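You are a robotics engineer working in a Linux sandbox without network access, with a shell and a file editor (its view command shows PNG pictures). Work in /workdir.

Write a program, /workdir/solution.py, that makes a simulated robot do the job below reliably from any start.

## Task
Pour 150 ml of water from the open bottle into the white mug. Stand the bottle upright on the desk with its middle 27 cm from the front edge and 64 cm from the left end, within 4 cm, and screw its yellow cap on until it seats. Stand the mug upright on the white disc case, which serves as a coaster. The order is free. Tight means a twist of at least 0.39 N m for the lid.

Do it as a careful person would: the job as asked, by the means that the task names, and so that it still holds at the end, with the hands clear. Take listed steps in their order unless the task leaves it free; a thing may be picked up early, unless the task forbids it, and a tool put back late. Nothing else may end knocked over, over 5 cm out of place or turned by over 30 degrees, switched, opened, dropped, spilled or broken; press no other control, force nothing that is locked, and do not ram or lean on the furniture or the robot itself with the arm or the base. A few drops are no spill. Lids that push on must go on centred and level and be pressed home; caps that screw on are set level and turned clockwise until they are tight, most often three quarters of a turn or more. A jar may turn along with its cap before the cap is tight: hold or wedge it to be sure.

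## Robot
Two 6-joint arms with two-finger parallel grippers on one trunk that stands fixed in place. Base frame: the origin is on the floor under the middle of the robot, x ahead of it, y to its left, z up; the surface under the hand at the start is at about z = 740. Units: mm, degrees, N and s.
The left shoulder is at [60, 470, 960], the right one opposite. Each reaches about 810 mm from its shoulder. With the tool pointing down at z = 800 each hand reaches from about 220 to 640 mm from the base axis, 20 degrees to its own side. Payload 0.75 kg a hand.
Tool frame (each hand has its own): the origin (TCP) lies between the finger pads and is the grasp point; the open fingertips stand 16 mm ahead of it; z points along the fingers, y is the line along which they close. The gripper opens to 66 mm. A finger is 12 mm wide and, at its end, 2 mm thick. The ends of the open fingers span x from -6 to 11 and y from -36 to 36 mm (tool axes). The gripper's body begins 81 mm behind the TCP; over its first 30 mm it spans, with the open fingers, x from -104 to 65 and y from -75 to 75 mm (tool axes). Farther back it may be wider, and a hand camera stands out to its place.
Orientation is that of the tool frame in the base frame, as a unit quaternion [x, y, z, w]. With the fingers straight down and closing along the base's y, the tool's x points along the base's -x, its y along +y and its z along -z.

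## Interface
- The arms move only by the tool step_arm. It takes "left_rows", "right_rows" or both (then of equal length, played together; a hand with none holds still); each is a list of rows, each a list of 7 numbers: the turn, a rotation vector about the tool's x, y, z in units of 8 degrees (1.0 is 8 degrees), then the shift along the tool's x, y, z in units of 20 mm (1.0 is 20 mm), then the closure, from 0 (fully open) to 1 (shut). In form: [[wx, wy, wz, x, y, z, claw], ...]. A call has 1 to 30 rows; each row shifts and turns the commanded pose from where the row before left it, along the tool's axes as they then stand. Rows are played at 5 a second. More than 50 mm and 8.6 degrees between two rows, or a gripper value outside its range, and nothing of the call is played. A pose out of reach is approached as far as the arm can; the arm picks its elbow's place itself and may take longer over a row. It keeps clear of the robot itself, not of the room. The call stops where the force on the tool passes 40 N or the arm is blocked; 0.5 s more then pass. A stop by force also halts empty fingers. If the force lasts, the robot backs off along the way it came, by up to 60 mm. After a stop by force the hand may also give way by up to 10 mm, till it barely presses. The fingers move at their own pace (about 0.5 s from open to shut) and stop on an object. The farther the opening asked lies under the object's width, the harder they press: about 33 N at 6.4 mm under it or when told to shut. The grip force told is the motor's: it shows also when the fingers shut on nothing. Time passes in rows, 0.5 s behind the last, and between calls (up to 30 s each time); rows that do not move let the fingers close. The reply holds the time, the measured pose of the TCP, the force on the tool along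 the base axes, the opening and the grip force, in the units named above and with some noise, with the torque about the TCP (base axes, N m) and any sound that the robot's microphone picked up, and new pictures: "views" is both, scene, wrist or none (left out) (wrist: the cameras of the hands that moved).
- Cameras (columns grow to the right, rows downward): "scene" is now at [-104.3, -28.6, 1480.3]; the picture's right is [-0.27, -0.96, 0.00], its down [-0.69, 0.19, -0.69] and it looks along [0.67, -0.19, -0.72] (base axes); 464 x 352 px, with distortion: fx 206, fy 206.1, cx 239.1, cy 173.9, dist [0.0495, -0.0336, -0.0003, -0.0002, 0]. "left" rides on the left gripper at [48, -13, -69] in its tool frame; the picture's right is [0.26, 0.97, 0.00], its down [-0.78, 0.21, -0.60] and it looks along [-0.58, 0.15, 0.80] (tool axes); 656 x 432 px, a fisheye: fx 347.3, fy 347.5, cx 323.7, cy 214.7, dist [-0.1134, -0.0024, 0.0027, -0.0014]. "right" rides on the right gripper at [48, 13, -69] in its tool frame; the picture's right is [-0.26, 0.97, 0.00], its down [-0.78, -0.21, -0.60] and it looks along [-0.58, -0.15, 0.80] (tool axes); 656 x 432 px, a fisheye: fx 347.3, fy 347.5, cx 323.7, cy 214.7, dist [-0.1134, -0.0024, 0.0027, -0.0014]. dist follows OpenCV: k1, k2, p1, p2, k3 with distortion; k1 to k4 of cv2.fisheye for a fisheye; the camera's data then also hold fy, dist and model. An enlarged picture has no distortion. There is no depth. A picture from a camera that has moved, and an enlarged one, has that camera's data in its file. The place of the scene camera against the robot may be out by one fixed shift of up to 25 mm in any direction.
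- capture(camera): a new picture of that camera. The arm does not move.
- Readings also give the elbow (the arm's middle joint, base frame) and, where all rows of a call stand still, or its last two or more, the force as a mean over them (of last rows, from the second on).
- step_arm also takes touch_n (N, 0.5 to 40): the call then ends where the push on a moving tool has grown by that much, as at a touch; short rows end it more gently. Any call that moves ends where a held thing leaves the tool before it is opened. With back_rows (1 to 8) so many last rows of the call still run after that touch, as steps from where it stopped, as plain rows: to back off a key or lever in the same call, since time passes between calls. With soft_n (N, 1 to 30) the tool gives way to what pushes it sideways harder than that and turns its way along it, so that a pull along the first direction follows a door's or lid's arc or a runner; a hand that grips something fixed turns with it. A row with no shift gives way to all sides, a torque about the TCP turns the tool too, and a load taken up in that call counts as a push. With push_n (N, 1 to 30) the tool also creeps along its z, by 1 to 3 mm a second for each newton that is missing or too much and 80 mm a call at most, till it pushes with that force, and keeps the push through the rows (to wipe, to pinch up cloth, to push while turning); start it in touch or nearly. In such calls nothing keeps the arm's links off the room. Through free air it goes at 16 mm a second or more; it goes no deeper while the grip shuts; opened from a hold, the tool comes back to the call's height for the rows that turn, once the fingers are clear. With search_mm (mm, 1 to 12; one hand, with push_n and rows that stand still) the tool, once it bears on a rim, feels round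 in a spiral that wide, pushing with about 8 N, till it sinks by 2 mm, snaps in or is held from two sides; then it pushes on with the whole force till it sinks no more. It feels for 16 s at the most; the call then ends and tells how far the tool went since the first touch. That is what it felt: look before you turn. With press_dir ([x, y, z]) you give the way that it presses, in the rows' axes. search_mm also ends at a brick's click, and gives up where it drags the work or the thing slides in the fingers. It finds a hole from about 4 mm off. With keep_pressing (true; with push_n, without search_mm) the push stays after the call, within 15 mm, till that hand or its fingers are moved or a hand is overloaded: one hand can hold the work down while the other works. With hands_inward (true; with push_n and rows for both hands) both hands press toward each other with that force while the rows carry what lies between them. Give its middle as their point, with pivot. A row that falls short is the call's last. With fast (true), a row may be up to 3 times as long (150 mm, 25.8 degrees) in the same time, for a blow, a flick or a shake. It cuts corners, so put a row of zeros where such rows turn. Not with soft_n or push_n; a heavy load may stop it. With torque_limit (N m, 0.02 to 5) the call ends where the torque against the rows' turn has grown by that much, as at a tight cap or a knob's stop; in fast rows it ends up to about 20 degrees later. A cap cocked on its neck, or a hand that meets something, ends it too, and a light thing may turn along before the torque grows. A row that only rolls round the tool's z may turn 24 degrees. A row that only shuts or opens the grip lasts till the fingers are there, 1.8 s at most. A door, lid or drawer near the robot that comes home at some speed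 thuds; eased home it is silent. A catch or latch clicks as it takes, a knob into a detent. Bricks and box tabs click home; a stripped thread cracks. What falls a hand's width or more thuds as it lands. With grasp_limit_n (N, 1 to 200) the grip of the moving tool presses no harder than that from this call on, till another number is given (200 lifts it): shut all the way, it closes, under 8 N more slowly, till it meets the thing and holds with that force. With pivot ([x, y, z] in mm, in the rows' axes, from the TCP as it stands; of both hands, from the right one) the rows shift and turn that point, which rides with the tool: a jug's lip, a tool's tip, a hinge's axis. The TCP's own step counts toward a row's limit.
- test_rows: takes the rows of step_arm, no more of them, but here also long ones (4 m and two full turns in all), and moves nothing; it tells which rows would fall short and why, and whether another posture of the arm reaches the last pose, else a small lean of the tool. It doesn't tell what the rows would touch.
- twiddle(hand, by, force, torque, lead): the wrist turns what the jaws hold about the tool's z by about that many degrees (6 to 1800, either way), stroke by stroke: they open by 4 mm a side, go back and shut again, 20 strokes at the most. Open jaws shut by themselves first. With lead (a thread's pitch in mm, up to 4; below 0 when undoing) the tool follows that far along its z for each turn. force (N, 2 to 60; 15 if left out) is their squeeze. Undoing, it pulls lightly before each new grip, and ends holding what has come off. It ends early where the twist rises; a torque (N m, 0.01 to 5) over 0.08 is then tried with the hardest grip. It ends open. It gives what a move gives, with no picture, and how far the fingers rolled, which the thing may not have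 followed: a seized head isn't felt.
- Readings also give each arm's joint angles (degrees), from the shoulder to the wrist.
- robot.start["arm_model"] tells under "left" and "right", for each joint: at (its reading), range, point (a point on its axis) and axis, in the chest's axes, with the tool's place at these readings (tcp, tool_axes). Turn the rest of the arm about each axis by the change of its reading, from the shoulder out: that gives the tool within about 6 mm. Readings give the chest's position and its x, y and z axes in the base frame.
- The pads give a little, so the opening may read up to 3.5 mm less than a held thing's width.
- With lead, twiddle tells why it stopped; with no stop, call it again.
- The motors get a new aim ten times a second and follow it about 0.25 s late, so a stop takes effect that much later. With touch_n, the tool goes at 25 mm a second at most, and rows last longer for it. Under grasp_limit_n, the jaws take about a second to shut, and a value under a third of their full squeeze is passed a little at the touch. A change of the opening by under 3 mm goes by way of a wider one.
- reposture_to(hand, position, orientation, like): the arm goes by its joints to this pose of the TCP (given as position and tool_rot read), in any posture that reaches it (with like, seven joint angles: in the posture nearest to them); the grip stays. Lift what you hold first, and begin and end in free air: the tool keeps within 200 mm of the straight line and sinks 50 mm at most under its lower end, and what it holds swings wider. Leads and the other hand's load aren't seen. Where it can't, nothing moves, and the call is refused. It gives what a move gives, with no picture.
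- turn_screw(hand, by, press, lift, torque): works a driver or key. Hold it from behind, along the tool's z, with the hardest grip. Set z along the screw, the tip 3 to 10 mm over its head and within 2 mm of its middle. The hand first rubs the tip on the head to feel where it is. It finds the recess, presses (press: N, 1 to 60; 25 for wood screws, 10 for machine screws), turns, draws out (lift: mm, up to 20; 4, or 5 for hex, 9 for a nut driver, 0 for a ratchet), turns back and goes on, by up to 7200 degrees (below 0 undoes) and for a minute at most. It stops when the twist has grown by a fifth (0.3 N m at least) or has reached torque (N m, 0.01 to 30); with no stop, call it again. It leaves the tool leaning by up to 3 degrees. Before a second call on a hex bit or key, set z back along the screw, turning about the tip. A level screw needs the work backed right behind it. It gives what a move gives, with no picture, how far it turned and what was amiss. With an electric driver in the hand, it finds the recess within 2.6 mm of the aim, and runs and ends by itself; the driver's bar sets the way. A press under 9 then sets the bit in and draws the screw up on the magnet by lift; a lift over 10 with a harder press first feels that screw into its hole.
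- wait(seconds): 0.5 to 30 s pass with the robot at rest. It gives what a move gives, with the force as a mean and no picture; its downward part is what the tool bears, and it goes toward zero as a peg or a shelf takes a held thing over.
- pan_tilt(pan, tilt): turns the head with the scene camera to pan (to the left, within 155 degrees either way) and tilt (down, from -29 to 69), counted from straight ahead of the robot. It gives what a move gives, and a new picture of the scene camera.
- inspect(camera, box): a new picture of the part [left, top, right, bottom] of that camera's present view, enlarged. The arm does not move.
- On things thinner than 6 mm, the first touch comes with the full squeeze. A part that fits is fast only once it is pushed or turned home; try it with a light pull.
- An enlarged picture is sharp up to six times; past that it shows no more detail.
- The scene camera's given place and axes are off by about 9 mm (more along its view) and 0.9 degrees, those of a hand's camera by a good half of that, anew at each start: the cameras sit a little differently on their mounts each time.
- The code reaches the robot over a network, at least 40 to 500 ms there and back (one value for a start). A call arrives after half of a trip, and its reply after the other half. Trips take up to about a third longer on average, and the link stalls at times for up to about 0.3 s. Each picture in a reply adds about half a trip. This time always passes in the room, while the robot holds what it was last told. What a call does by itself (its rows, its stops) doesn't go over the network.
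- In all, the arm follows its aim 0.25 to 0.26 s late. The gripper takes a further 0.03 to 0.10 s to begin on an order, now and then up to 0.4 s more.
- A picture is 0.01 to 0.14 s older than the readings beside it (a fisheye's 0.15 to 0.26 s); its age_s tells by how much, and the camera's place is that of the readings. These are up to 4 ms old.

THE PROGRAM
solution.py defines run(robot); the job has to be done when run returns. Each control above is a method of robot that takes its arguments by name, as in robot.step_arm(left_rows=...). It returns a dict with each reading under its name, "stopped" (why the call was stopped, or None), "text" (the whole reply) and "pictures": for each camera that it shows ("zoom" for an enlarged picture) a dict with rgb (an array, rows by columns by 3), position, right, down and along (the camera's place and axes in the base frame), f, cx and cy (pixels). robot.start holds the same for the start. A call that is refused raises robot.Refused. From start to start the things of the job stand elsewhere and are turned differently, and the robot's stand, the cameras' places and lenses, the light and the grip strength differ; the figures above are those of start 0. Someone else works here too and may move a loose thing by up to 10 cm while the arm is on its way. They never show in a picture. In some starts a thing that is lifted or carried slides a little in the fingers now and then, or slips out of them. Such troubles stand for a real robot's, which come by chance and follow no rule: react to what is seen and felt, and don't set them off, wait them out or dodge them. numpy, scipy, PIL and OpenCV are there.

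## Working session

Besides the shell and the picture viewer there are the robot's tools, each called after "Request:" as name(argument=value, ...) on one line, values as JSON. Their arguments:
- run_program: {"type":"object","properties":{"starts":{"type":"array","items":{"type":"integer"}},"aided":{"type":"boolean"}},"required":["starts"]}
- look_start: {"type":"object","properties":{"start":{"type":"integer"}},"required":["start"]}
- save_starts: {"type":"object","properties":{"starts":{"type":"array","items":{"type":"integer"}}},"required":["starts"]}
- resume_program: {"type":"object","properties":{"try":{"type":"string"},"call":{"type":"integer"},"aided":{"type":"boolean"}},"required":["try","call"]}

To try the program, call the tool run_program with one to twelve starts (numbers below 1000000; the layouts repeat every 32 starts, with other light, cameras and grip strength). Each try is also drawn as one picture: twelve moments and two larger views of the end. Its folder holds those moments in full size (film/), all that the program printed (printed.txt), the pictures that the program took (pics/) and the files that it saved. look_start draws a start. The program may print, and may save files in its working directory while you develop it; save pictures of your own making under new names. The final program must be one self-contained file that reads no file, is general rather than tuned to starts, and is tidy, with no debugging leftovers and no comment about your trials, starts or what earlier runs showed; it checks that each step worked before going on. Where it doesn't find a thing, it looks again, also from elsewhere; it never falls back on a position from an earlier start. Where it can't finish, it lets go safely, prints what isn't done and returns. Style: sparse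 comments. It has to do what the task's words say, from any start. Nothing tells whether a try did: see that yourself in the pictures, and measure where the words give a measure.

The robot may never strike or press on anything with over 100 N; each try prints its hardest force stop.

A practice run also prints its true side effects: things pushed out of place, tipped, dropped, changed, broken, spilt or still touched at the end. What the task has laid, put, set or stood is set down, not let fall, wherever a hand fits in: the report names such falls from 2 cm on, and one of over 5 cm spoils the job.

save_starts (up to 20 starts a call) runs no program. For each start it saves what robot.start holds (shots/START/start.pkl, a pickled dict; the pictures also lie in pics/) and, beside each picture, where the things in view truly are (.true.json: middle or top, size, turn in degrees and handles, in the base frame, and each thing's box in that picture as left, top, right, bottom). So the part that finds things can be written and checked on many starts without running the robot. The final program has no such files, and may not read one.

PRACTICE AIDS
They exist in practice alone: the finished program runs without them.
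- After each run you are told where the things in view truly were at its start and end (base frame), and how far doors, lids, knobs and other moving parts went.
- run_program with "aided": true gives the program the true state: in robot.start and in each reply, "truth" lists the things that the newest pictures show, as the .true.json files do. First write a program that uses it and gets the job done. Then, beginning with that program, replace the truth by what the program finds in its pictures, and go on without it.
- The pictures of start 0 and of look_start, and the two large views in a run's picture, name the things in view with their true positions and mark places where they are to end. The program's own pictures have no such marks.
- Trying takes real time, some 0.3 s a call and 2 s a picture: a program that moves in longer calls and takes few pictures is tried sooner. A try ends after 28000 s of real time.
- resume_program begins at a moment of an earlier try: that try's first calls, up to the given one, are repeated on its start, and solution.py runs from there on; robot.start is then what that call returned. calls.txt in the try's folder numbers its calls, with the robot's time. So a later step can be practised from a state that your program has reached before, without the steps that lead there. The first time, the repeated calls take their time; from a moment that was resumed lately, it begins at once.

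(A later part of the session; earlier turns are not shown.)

```bash
cd /workdir && cat lib0.py per.py; cat t52.py; cat dbg.py
```

```text
"""Stands the mug on the disc case, pours 150 ml into it, caps the bottle and stands it in its place.

Things are found by fitting their outlines to the pictures. Units: mm, degrees, N.
"""
from collections import namedtuple
from itertools import product

import cv2
import numpy as np
from scipy.spatial.transform import Rotation as Rot

UP = np.array([0.0, 0.0, 1.0])


class Missed(Exception):
    pass


class Jolted(Missed):
    pass


def check(ok, trouble):
    if not ok:
        raise Missed(trouble)


def unit(v):
    v = np.asarray(v, float)
    return v / np.linalg.norm(v, axis=-1, keepdims=True)


def turn(axis, deg):
    return Rot.from_rotvec(unit(axis) * np.radians(deg)).as_matrix()


def spun(w):
    return Rot.from_rotvec(w, degrees=True).as_matrix()


def rotvec(R):
    return Rot.from_matrix(R).as_rotvec(degrees=True)


def upright(up):
    return spun(np.degrees(np.cross(UP, up)))


def along(heading):
    return np.array([np.cos(np.radians(heading)), np.sin(np.radians(heading)), 0.0])


def bearing(v):
    return np.degrees(np.arctan2(v[1], v[0]))


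def apart(a, b):
    return np.linalg.norm((np.asarray(a) - b)[..., :2], axis=-1)


def on_level(eye, through, z):
    return eye + (through - eye) * (z - eye[2]) / (through[2] - eye[2])


def crossing(eye, through, other_eye, other_through):
    """The point of the first line of sight that is nearest to the second."""
    share = np.linalg.lstsq(np.c_[through - eye, other_eye - other_through], other_eye - eye, rcond=None)[0][0]
    return eye + share * (through - eye)


def attitude(heading, lean):
    """The tool's axes when it leans from straight down toward the heading."""
    return turn(UP, heading) @ turn([0, 1, 0], -lean) @ np.diag([-1.0, 1.0, -1.0])


class Pose:
    def __init__(self, p, R=np.eye(3), score=0.0):
        self.p, self.R, self.score = np.array(p, float), R, score

    def __call__(self, P):
        return np.asarray(P, float) @ self.R.T + self.p

    def local(self, P):
        return (np.asarray(P, float) - self.p) @ self.R

    def __mul__(self, other):
        return Pose(self(other.p), self.R @ other.R)

    def inverse(self):
        return Pose(-self.p @ self.R, self.R.T)

    def moved(self, by):
        return Pose(self.p + by, self.R)

    def toward(self, other, n):
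        w = rotvec(other.R @ self.R.T)
        return [Pose(self.p + (other.p - self.p) * t, spun(w * t) @ self.R) for t in np.arange(1, n + 1) / n]

    @property
    def up(self):
        return self.R[:, 2]


class View:
    def __init__(self, pic):
        self.rgb = pic.get("rgb")
        self.p = np.array(pic["position"], float)
        self.R = Rot.from_matrix(np.array([pic["right"], pic["down"], pic["along"]], float).T).as_matrix()
        self.K = np.array([[pic["f"], 0, pic["cx"]], [0, pic.get("fy", pic["f"]), pic["cy"]], [0, 0, 1.0]])
        self.model = pic.get("model")
        self.dist = np.array(pic.get("dist", np.zeros(5)), float)
        self.cache = {}

    def blurred(self, sigma):
        sigma = round(sigma, 1)
        if sigma not in self.cache:
            if 0 not in self.cache:
                self.cache[0] = channels(self.rgb)
            self.cache[sigma] = cv2.GaussianBlur(self.cache[0], (0, 0), sigma)
        return self.cache[sigma]

    def shows(self, uv):
        return (uv > 2).all(-1) & (uv < np.array(self.rgb.shape[1::-1]) - 3).all(-1)

    def scale(self, p):
        return np.sqrt(abs(np.linalg.det(self.pixel(p + self.across(p)) - self.pixel(p))))

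    def across(self, p):
        z = unit(p - self.p)
        x = unit(np.cross(self.R[:, 1], z))
        return np.array([x, np.cross(z, x)])

    def pixel(self, P):
        P = np.asarray(P, float)
        c = (P.reshape(-1, 3) - self.p) @ self.R
        d = self.dist
        if self.model == "fisheye":
            r = np.maximum(np.hypot(c[:, 0], c[:, 1]), 1e-9)
            t = np.arctan2(r, c[:, 2])
            t2 = np.minimum(t * t, 2.2)
            xy = c[:, :2] * (t * (1 + t2 * (d[0] + t2 * (d[1] + t2 * (d[2] + t2 * d[3])))) / r)[:, None]
        else:
            xy = c[:, :2] / np.maximum(c[:, 2:], 1e-6)
            r2 = np.minimum((xy ** 2).sum(1, keepdims=True), 2.5)
            xy = xy * (1 + r2 * (d[0] + r2 * d[1]))
        return (xy * np.diag(self.K)[:2] + self.K[:2, 2]).reshape(P.shape[:-1] + (2,))




# least, sure: scores of a fit; posts: upright cylinders (x, top, radius) that the hands keep clear of
Kind = namedtuple("Kind", "name shapes low high radius grain least sure posts")
BOTTLE = Kind("bottle", (label_shape, bottle_shape), 60, 205, 35, 2.0, 0.3, 0.42, ((0, 150, 33), (0, 185, 26), (0, 220, 17)))
MUG = Kind("mug", (rim_shape, mug_shape), 0, 95, 45, 2.0, 0.45, 0.55, ((0, 95, 40), (50, 84, 9), (66, 80, 12)))
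COASTER = Kind("disc case", (case_shape,), 0, 10, 95, 2.0, 0.42, 0.56, ())
CAP = Kind("cap", (cap_shape,), 0, 13, 22, 1.5, 0.48, 0.6, ((0, 13, 16),))
NECK = Kind("bottle's neck", (collar_shape,), 198, 202, 22, 0.8, 0.48, 0.6, ())
TOP = Kind("cap on the bottle", (crown_shape,), 198, 218, 22, 1.5, 0.4, 0.53, ())


def best(view, shape, pose, shifts, step):
    score = search(view, shape, pose, shifts, step)
    return Pose(pose.p + shifts[score.argmax()], pose.R, score.max())


def find_edge(view, mid, inward, half):
    run = half * np.cross(UP, inward)
    shape = lambda eye: line(-run, run, inward, LIGHT, 60)
    shifts = grid((130, 2)) * inward
    found = max((best(view, shape, Pose(mid, turn(UP, a)), shifts, 3) for a in range(-12, 13)), key=lambda f: f.score)
    return fit(view, shape, found, (5, 5, 0, 0, 0, 1), (4, 3))


def case_guesses(view, middle, span):
    light = view.blurred(0.5)[..., LIGHT]
    lines = np.clip(cv2.morphologyEx(light, cv2.MORPH_BLACKHAT, np.ones((5, 5))) / 0.25, 0, 1)
    dark = np.float32(light < np.percentile(light, 75) - 0.45)
    maps = cv2.GaussianBlur(np.dstack([lines, dark]), (0, 0), 0.8)
    steps = np.arange(-span - 90, span + 90, 2.0)
    cells = np.stack(np.broadcast_arrays(steps[:, None], steps, CASE[2]), -1)
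    a, b = (CASE[:2] / 4).round().astype(int) * 2
    border = np.zeros((a + 9, b + 9), np.float32)
    border[:], border[3:-3, 3:-3], border[6:-6, 6:-6], border[9:-9, 9:-9] = -0.5, 1, -0.5, 0
    found = []
    for yaw in range(-90, 90, 3):
        frame = Pose(middle, turn(UP, yaw))
        top = sample(maps, view.pixel(frame(cells)))
        score = cv2.filter2D(top[..., 0], -1, border) / (6 * (a + b)) - 0.5 * cv2.blur(top[..., 1], (b, a))
        score[apart(cells, 0) > span] = -1
        for _ in range(3):
            cell = cells.reshape(-1, 3)[score.argmax()]
            found.append(Pose(frame(cell - CASE[2] * UP), frame.R, score.max()))
            score[apart(cells, cell) < 20] = -1
    return distinct(found, 5)


def distinct(found, n, gap=15):
    kept = []
    for pose in sorted(found, key=lambda f: -f.score):
        if len(kept) < n and all(np.linalg.norm(pose.p - k.p) > gap for k in kept):
            kept.append(pose)
    return kept


def likely(view, shape, pose, shifts, step, n, gap=15):
    score = search(view, shape, pose, shifts, step)
    return distinct([Pose(pose.p + shifts[i], pose.R, score[i]) for i in np.argsort(score)[-200 * n:]], n, gap)


def guesses(view, kind, middle, span):
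    if kind is COASTER:
        return case_guesses(view, middle, span)
    shape = bottle_shape if kind is BOTTLE else kind.shapes[0]
    return likely(view, shape, Pose(middle), grid((span, 2.5), (span, 2.5), (0, 1)), 2.5, 3)


def handle_scores(view, mug, yaws):
    a = np.radians(np.linspace(-55, 80, 16))
    middle, run = np.c_[44 + 27 * np.cos(a), 0 * a, 51 + 27 * np.sin(a)], np.c_[-np.sin(a), 0 * a, np.cos(a)]
    img = view.blurred(max(0.9 * view.scale(mug.p), 0.7))
    read = lambda P: sample(img, view.pixel(mug(P)))[..., [LIGHT, ANY]]
    eye = mug.local(view.p)
    glaze = np.median(read(arc(MUG_R - 1.5, MUG_H, 0, 180, (1, 0), 0)[:, :3]), axis=0)
    scores = []
    for yaw in yaws:
        C, T = middle @ turn(UP, yaw).T, run @ turn(UP, yaw).T
        n = unit(np.cross(T, C - eye))
        path = C[:, None] + np.arange(2, 90, 3)[:, None] * unit(eye - C)[:, None]
        open_view = ~((np.hypot(path[..., 0], path[..., 1]) < MUG_R + 3) & (path[..., 2] < MUG_H + 3)).any(1)
        step = [np.abs(read(C + s * 7.5 * n) - read(C + s * 3.5 * n)) @ [1, 2] for s in (1, -1)]
        rough = np.abs(read(C + 3 * T) - read(C - 3 * T)) @ [1, 2]
        alike = np.exp(-(((read(C) - glaze) / [0.5, 0.06]) ** 2).sum(1))
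        evidence = np.clip((np.sqrt(step[0] * step[1]) - rough) / 0.1, -0.3, 1) * alike
        scores.append((evidence * open_view).sum() / len(a) + 0.15 * (1 - open_view.mean()))
    return np.array(scores)


def waterline(view, mug):
    """The height at which the mug's far wall turns bluish and dark, and how clearly."""
    eye = mug.local(view.p)
    heights = np.arange(4, MUG_H - 8, 0.5)
    wall = arc(MUG_R - MUG_WALL, 0, np.arctan2(-eye[1], -eye[0]), 55, (1, 0), 0, 56)[:, :3] + heights[:, None, None] * UP
    gate = wall + (eye - wall) * (MUG_H - wall[..., 2:]) / (eye[2] - wall[..., 2:])
    c = sample(view.blurred(0.8), view.pixel(mug(wall)))
    seen = np.hypot(gate[..., 0], gate[..., 1]) < MUG_R - MUG_WALL - 1.5
    step = c[:-5] - c[5:]
    vote = np.minimum(np.clip(step[..., ANY] / 0.04, -1, 1), np.clip(-step[..., LIGHT] / 0.06, -1, 1)) * seen[:-5]
    score = vote.sum(1) / np.maximum(seen[:-5].sum(1), 20)
    near = np.abs(np.arange(len(score)) - score.argmax()) <= 4
    weight = np.maximum(score - 0.5 * score.max(), 1e-9) * near
    return (heights[:-5] + 1.25) @ weight / weight.sum(), score.max()
# planner sweep: scene camera shifted, things moved or not
import sys,time,pickle,json
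src=sys.argv[1]
exec(open(src).read())
import os
from multiprocessing import Pool
class R: pass
def case(i):
    rng=np.random.default_rng(i); s=i%32
    r=R(); r.start=pickle.load(open(f'shots/{s}/start.pkl','rb'))
    T={}
    for c in ['scene','left','right']:
        for t in json.load(open(f'shots/{s}/pics/000_{c}.true.json'))['things']: T[t['name']]=t
    j=Job(r); C=np.array(T['sealed white disc case']['centre'])-5*UP; off=C-[540,0,740]
    m=T['mug']; z=lambda p: np.array([p[0],p[1],740.])
    j.at={COASTER:Pose(C),MUG:Pose(z(m['centre']-19*along(m['yaw'])),turn(UP,m['yaw'])),BOTTLE:Pose(z(T['water bottle']['centre'])),CAP:Pose(off+[310,-200,740])}
    j.goal=off+[390,-120,740]+np.r_[rng.normal(0,5,2),0]
    kind=[None,MUG,BOTTLE,None,MUG,BOTTLE,CAP][(i//32)%7]; rad={MUG:45,BOTTLE:35,CAP:18,COASTER:70}
    if kind:
        for _ in range(200):
            p=j.at[kind].p+rng.uniform(40,100)*along(rng.uniform(0,360))
            if all(apart(p,j.at[k].p)>rad[k]+rad[kind]+8 for k in j.at if k is not kind) and not (p[1]-off[1]<-230+rad[kind] and p[0]-off[0]>397-rad[kind]) and apart(p,off+[588,-210,0])>55+rad[kind] and p[0]>170+rad[kind]+20: break
        j.at[kind]=Pose(p,j.at[kind].R)
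    o=f'{i} L{s} {kind and kind.name} mug {j.at[MUG].p[:2].round()} bot {j.at[BOTTLE].p[:2].round()} '
    shift=np.r_[np.clip(rng.normal(0,14,2),-30,30),0]; o+=f'shift {shift[:2].round()} '
    for k in j.at: j.at[k]=j.at[k].moved(shift)
    j.goal=j.goal+shift
    true={a:-shift+np.r_[rng.normal(0,5,2),rng.normal(0,4)] for a in j.arms}
    # stand-ins for the steps that move
    def sight(arm):
        if hasattr(j,'take_bias'): j.take_bias(arm,true[arm])
        else: arm.bias=true[arm]
    def take_bottle(arm):
        h=j.side_heading(arm,j.at[BOTTLE].p); check(h is not None,f'{arm.side} no way to the bottle'); sight(arm)
        check(arm.room(side_way(Pose(j.at[BOTTLE].p+arm.bias),h),j.posts(arm,MUG))>-8,'lacks room'); return arm
    def put_bottle(arm,place):
        check(j.side_heading(arm,place,slice(4,5)) is not None,"can't put"); j.at[BOTTLE]=Pose(place+np.r_[rng.normal(0,4,2),0]); notes.append(f'put {(place-j.goal)[:2].round()}')
    j.take_bottle,j.put_bottle,j.find=take_bottle,put_bottle,lambda *a,**k: True
    notes=[]
    def seat():
        way=j.plan_pinch(j.pinches(),j.at[BOTTLE].p)
        if not way:
            j.clear_way(); way=j.plan_pinch(j.pinches(),j.at[BOTTLE].p,-3); check(way,'neither hand')
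        sight(way.arm)
        p=j.plan_pinch([w for w in j.pinches() if w.arm is way.arm and abs(w.first-way.first)<15],j.at[BOTTLE].p,-3); check(p,'no way after sight')
        notes.append(f'{p.arm.side} room {p.room:.0f}')
        j.at[MUG]=Pose(j.at[COASTER].p+10*UP+np.r_[rng.normal(0,7,2),0],turn(UP,p.last-p.first)@j.at[MUG].R)
    def pour():
        st=j.station(); sight(j.left); put_bottle(j.take_bottle(j.right),st)
    def close():
        place=j.at[BOTTLE].p
        if not j.workable(place,0) or apart(place,j.at[CAP].p)<125:
            st=j.station()
            if apart(st,place)>15: put_bottle(j.take_bottle(j.right),st)
        hold=j.take_bottle(j.left)
        arm=j.right; cap=j.at[CAP](CAP_H*UP)+arm.bias
        lp=side_hold(Pose(j.at[BOTTLE].p+j.left.bias),j.side_heading(j.left,j.at[BOTTLE].p) or 0)
        other=lp(HAND[:,:3])-j.left.bias+arm.bias
        posts=j.posts(arm,BOTTLE,MUG)+list(np.c_[other+np.outer(HAND[:,3],UP),HAND[:,3]])
        rooms={roll:arm.room([top_hold(cap,UP,arm.radial(cap)-roll)],posts) for roll in range(-150,121,30)}
        roll=max(rooms,key=lambda roll:min(rooms[roll],10)-roll/100)
        check(rooms[roll]>-6,'no way to the cap')
        if roll!=-150: notes.append(f'roll {roll}')
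        put_bottle(hold,j.goal)
    for step in (seat,pour,close):
        for k in range(3):
            try: step(); break
            except Missed as e: notes.append(f'<{step.__name__}: {e}>')
        else: return 'FAIL '+o+' '.join(notes)
    n=' '.join(notes)
    return 'retry '+o+n if '<' in n else 'roll '+o+n if 'roll' in n else 'ok '+o+n
if __name__=='__main__':
    ids=range(int(sys.argv[2])) if len(sys.argv)==3 else list(map(int,sys.argv[3:]))
    with Pool(os.cpu_count()) as P: out=P.map(case,ids,chunksize=1)
    from collections import Counter
    print(Counter(o.split()[0] for o in out)); open('sweep.txt','w').write('\n'.join(out)); print('\n'.join(o[:230] for o in out if o[0]=='F' or len(sys.argv)>3))


import json, pickle
np.set_printoptions(precision=1, suppress=True, linewidth=250)
_n = [0]
def log(*a):
    with open('log.txt', 'a') as f:
        print(*[round(x, 2) if isinstance(x, float) else x for x in a], file=f)
def keep(view, arm=None):
    _n[0] += 1
    view.n = _n[0]
    with open('v%03d.pkl' % _n[0], 'wb') as f:
        pickle.dump(dict(png=cv2.imencode('.png', view.rgb)[1], p=view.p, R=view.R, K=view.K, model=view.model, dist=view.dist, side=arm and arm.side, tool=arm and (arm.pose.p, arm.pose.R, arm.width)), f)
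    log('  view', _n[0], arm and arm.side)
def true(r):
    return {t['name']: np.array(t['centre']) for t in r['truth'] if 'centre' in t}
import os
class Tape:
    def __init__(s, robot, src=None, upto=0):
        s.robot, s.src, s.upto, s.n = robot, src and '/workdir/runs/' + src, upto, 0
        s.Refused = robot.Refused if robot else KeyError
        os.makedirs('tape', exist_ok=True)
        s.start = s.io('start', lambda: robot.start)
    def io(s, name, f):
        code = lambda r, g: {**r, 'pictures': {k: {**p, 'rgb': g(p['rgb'])} for k, p in (r.get('pictures') or {}).items()}}
        if s.src and s.n <= s.upto:
            was, r = pickle.load(open(f'{s.src}/tape/{s.n:03d}.pkl', 'rb'))
            assert was == name, (s.n, was, name)
            out = code(r, lambda b: cv2.imdecode(b, 1))
        else:
            out = f(); r = code(out, lambda a: cv2.imencode('.png', a)[1])
        pickle.dump((name, r), open(f'tape/{s.n:03d}.pkl', 'wb'))
        Tape.n = s.n; s.n += 1
        return out
    def __getattr__(s, name):
        return lambda **k: s.io(name, lambda: getattr(s.robot, name)(**k))
def tru(r, *names):
    for t in r.get('truth', []):
        if any(n in t['name'] for n in names): log('   TRUE', *t.values())
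def said(r):
    skip=('time_s','left_','right_','chest','head pan','left joints allow','right joints allow')
    return ' | '.join(l for l in r['text'].split('\n') if l.strip() and not l.startswith(skip))
def log_move(a):
    r=a.reply
    log(a.side, '#%d'%getattr(Tape,'n',0), 't', r['time_s'], 'goal', a.goal.p, 'err', a.pose.p - a.goal.p, rotvec(a.pose.R @ a.goal.R.T), 'F', np.array(r[a.side+'_ft_force']).round(), 'q', np.array(r[a.side+'_joint angles'])[[0,1,3,4,5,6]].round(), 'w', a.width, said(r))
def log_true(robot,*names):
    if 'truth' in robot.start: tru(robot.capture(camera='scene'),*names)
TAPE=()
```

```bash
cd /workdir && cat vis.py; cat lg.py
```

```text
LIGHT, GREEN, YELLOW, ANY = range(4)
FULL = np.array([0.12, 0.15, 0.25, 0.15])


def channels(rgb):
    """Brightness, greenness, yellowness and blueness, with the colour cast taken out."""
    c = np.log(rgb.astype(np.float32) + 10)
    light = c.mean(-1)
    some = c[::3, ::3].reshape(-1, 3)
    colour = np.ptp(some, axis=1)
    pale = some[colour <= max(0.6, np.percentile(colour, 20))]
    bright = pale[pale.mean(1) >= np.percentile(pale.mean(1), 60)]
    r, g, b = np.moveaxis(c - np.median(bright, axis=0), -1, 0)
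    return np.dstack([light, np.maximum(g - np.maximum(r, b), 0), np.maximum(np.minimum(r, g) - b, 0), b - r])


def sample(img, uv):
    flat = np.clip(uv, -9999, 9999).astype(np.float32).reshape(-1, 2)
    n = len(flat)
    flat = np.pad(flat, ((0, -n % 1024), (0, 0))).reshape(-1, 1024, 2)
    out = cv2.remap(img, flat, None, cv2.INTER_LINEAR, borderMode=cv2.BORDER_REPLICATE)
    return out.reshape((-1,) + img.shape[2:])[:n].reshape(uv.shape[:-1] + img.shape[2:])


# An outline is an array of rows: point, direction, inward side, and the channel that is stronger inside.

def line(a, b, inward, kind, n=12):
    a, b = np.asarray(a, float), np.asarray(b, float)
    P = a + (b - a) * np.linspace(0, 1, n)[:, None]
    return np.c_[P, np.tile(np.r_[unit(b - a), unit(inward), kind], (n, 1))]


def arc(r, z, mid, half, inward, kind, n=24):
    a = mid + np.radians(half) * (np.arange(n) + 0.5 - n / 2) * 2 / n
    out = np.c_[np.cos(a), np.sin(a), 0 * a]
    return np.c_[r * out + z * UP, np.cross(UP, out), inward[0] * out + inward[1] * UP, np.full(n, kind)]


def flanks(r, z0, z1, eye, kind, n=12):
    mid, half = facing(r, eye)
    outs = [along(np.degrees(mid) + s * half) for s in (1, -1)]
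    return np.vstack([line(r * o + z0 * UP, r * o + z1 * UP, -o, kind, n) for o in outs])


def facing(r, eye):
    return np.arctan2(eye[1], eye[0]), np.degrees(np.arccos(min(r / np.hypot(*eye[:2]), 0.95)))


def outline(view, shape, pose):
    E = shape(pose.local(view.p))
    P = pose(E[:, :3])
    uv = view.pixel(P)
    t = unit(view.pixel(P + 0.1 * E[:, 3:6] @ pose.R.T) - uv + 1e-9)
    n = np.c_[t[:, 1], -t[:, 0]]
    n *= np.where(((view.pixel(P + 0.1 * E[:, 6:9] @ pose.R.T) - uv) * n).sum(1) < 0, -1, 1)[:, None]
    return P, uv, n, E[:, 9].astype(int)


def contrast(view, img, uv, n, kind, gap):
    d = sample(img, uv + gap * n) - sample(img, uv - gap * n)
    d[..., ANY] = np.abs(d[..., LIGHT]) + np.abs(d[..., ANY])
    d = np.take_along_axis(d, np.broadcast_to(kind, d.shape[:-1])[..., None], -1)[..., 0]
    return d / FULL[kind] * view.shows(uv)


def search(view, shape, pose, shifts, step):
    P, _, n, kind = outline(view, shape, pose)
    px = max(step * view.scale(P.mean(0)), 1.4)
    img = view.blurred(0.45 * px)
    return np.concatenate([
        np.clip(contrast(view, img, view.pixel(P + part[:, None]), n, kind, 0.6 * px), -1, 1).mean(1)
        for part in np.array_split(shifts, len(shifts) // 2000 + 1)])


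def fit(view, shape, pose, slack, reaches=(4, 3, 2, 1.2, 0.8)):
    """Draws the outline onto the nearest edges; slack is how freely the pose may shift and turn."""
    slack = np.maximum(np.array(slack, float), 1e-4)
    total = np.zeros(6)
    for reach in reaches:
        P, uv, n, kind = outline(view, shape, pose)
        pivot = P.mean(0)
        scale = view.scale(pivot)
        px = max(reach * scale, 2.0)
        offsets, gap = np.linspace(-px, px, 41), max(px / 6, 1.0)
        c = contrast(view, view.blurred(0.6 * gap), uv + offsets[:, None, None] * n, n, kind, gap)
        peak = (np.sign(c) * np.sqrt(np.abs(c)) * (1 - 0.25 * (offsets[:, None] / px) ** 2 * (reach > 1.5))).argmax(0)
        error, tolerance = offsets[peak] / scale, max(reach / 4, 0.6 / scale)
        weight = np.clip(c[peak, np.arange(len(P))], 0, 1) * (peak % 40 > 0)
        G = np.stack([((view.pixel(P + 0.1 * a) - uv) * n).sum(1) * 10 / scale for a in np.eye(3)], 1)
        J = np.c_[G @ pose.R, np.radians(np.cross(P - pivot, G)) @ pose.R]
        x = np.zeros(6)
        for widen in (4, 3, 2, 1.5, 1, 1, 1):
            W = weight / (1 + ((error - J @ x) / (widen * tolerance)) ** 2) ** 2 / (3 * tolerance) ** 2
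            x = np.linalg.solve(J.T * W @ J + np.diag(slack ** -2), J.T @ (W * error) - total / slack ** 2)
        total += x
        dR = spun(pose.R @ x[3:])
        score = (weight * (np.abs(error - J @ x) < 2 * tolerance)).sum() / max(view.shows(uv).sum(), 30)
        pose = Pose(pivot + dR @ (pose.p - pivot) + pose.R @ x[:3], dR @ pose.R, score)
    return pose


def grid(*spans):
    axes = [np.arange(-round(half / step), round(half / step) + 1) * step for half, step in spans]
    return np.stack(np.meshgrid(*axes), -1).reshape(-1, len(spans)).astype(float)


def sight_grid(view, p, across, step, deep, deep_step):
    return grid((across, step), (across, step), (deep, deep_step)) @ np.vstack([view.across(p), unit(p - view.p)])


def finger_shape(width):
    E = []
    for s in (1, -1):
        near, far = np.array([7.5, s * width / 2, 16]), np.array([-2.5, s * width / 2, 16])
        outer = near + [0, s * 1.55, 0]
        inner_run, outer_run = np.array([-0.352, s * 0.096, -1]), np.array([0.199, s * 0.439, -1])
        E += [line(far + inner_run, far + 20 * inner_run, [0, -s, 0], LIGHT),
              line(far + [1, 0, 0], near - [1, 0, 0], [0, -s, 0], LIGHT),
              line(outer + outer_run, outer + 20 * outer_run, [1, 0, 0.3], LIGHT)]
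    return lambda eye: np.vstack(E)


LABEL_R, LABEL_LOW, LABEL_HIGH = 32.4, 63.5, 112.4
RING_R, RING_LOW, RING_HIGH = 15.6, 198.1, 201.8


def label_shape(eye):
    mid, half = facing(LABEL_R, eye)
    half -= 4
    return np.vstack([arc(LABEL_R, LABEL_LOW, mid, half, (0, 1), GREEN, 32),
                      arc(LABEL_R, LABEL_HIGH - 1.3, mid, half, (0, 1), GREEN),
                      arc(LABEL_R, LABEL_HIGH, mid, half, (0, -1), GREEN, 12),
                      flanks(LABEL_R, LABEL_LOW + 1, LABEL_HIGH - 1, eye, ANY, 16)])


def ring_shape(eye):
    mid, half = facing(RING_R, eye)
    return np.vstack([arc(RING_R, RING_LOW, mid, half - 4, (0, 1), YELLOW, 20),
                      arc(RING_R, RING_HIGH, mid, half - 4, (0, -1), YELLOW, 20),
                      flanks(RING_R, RING_LOW + 1, RING_HIGH - 1, eye, YELLOW, 4)])


def bottle_shape(eye):
    return np.vstack([label_shape(eye), ring_shape(eye)])


MUG_R, MUG_H, MUG_WALL, MUG_FLOOR = 39.0, 95.0, 3.2, 5.5
CASE = np.array([125.0, 142.0, 10.0])


def tube_side(C, T, radius, eye, toward, kind):
    n = unit(np.cross(T, C - eye))
    n *= np.sign((n * toward).sum(1))[:, None]
    return np.c_[C + radius * n, T, -n, np.full(len(C), kind)]


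def rim_shape(eye):
    E = arc(MUG_R - MUG_WALL / 2, MUG_H - MUG_WALL / 2, 0, 180, (1, 0), LIGHT, 64)
    C, T, out = E[:, :3], E[:, 3:6], E[:, 6:9]
    near = (out * (eye - C)).sum(1) > 0
    return np.vstack([tube_side(C, T, MUG_WALL / 2, eye, -out, LIGHT)[near],
                      tube_side(C, T, MUG_WALL / 2, eye, out, ANY)[~near],
                      arc(MUG_R - MUG_WALL + 0.3, MUG_H - 1, np.arctan2(-eye[1], -eye[0]), 80, (1, 0), LIGHT)])


def mug_shape(eye):
    return np.vstack([rim_shape(eye), flanks(MUG_R, 8, MUG_H - 6, eye, ANY, 12)])


def case_shape(eye):
    E = []
    for a, b in ((0, 1), (1, 0)):
        for s in (1, -1):
            out, run = s * np.eye(3)[a], np.eye(3)[b] * (CASE[b] / 2 - 3)
            mid = out * (CASE[a] / 2 - 0.5) + CASE[2] * UP
            E.append(line(mid - out * 0.7 - run, mid - out * 0.7 + run, -out, LIGHT, 16))
            if eye @ out > CASE[a] / 2:
                mid = mid - CASE[2] * UP
            E.append(line(mid + out * 0.5 - run, mid + out * 0.5 + run, out, LIGHT, 16))
    return np.vstack(E)


CAP_R, CAP_H = 15.6, 13.0
MOUTH, CROWN = 213.0, 217.5


def cap_shape(eye, low=0.0, high=CAP_H):
    mid, half = facing(CAP_R, eye)
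    return np.vstack([arc(CAP_R - 0.7, high - 0.4, mid + np.pi, 175 - half, (-1, 0), YELLOW),
                      arc(CAP_R, low + 0.3, mid, half - 5, (-1, 0), YELLOW),
                      flanks(CAP_R, high - CAP_H + 1, high - 2, eye, YELLOW, 4)])


def crown_shape(eye):
    return cap_shape(eye, RING_LOW, CROWN)


def collar_shape(eye):
    mid = np.arctan2(eye[1], eye[0])
    return np.vstack([arc(RING_R - 0.2, RING_LOW + 0.5, mid, 85, (-1, 0), YELLOW, 36),
                      arc(RING_R - 1.1, RING_HIGH, mid, 85, (1, 0), YELLOW, 36)])
import sys,re
# lg.py RUN 'from1>>from2' nlines [mode: b brief, m with last move of each group, a all] [back]
L=open('runs/'+sys.argv[1]+'/log.txt').read().split('\n')
n=int(sys.argv[3]); mode=sys.argv[4] if len(sys.argv)>4 else 'b'; i0=-1
for a in sys.argv[2].split('>>'): i0=next(i for i,l in enumerate(L) if a in l and i>i0)
i0-=int(sys.argv[5]) if len(sys.argv)>5 else 0
out=[]; view=''
ismove=lambda l: l.startswith(('left #','right #'))
goal=lambda l: l.split('goal')[1].split('err')[0] if ismove(l) else None
for i,l in enumerate(L[i0:],i0):
    l=re.sub(r'stops so far: \d+, the hardest at \d+ N','',l)
    if l.startswith('  view'): view=l.split()[1]; continue
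    if ismove(l):
        said=l.split(' w ')[1].split(' ',1)[1].strip()
        if mode=='b' and not said: continue
        if mode=='m' and not said and i+1<len(L) and goal(L[i+1])==goal(l): continue
        l=re.sub(r' t \S+ goal','',l).replace('right #','R').replace('left #','L')
    l=re.sub(r'\[64.0, 64.0, 213.0\]|\[32.0, 32.0, 13.0\]|\[116.0, 78.0, 95.0\]|np.float64|water (?=b)|\[\[.*|\(the readings are.*','',l); l=re.sub(r'\.0\b','',l); l=re.sub(r'\.([ \]])',r'\1',l); l=re.sub(r' +',' ',l).replace('[ ','[').replace(' ]',']')
    l=re.sub(r'-?\d{3,}\.\d',lambda m:'%.0f'%float(m[0]),l)
    if view and l.startswith((' see',' spot','watch','gauge')): l+=' v'+view
    out.append(l[:170])
print('\n'.join(out[:n]))
```

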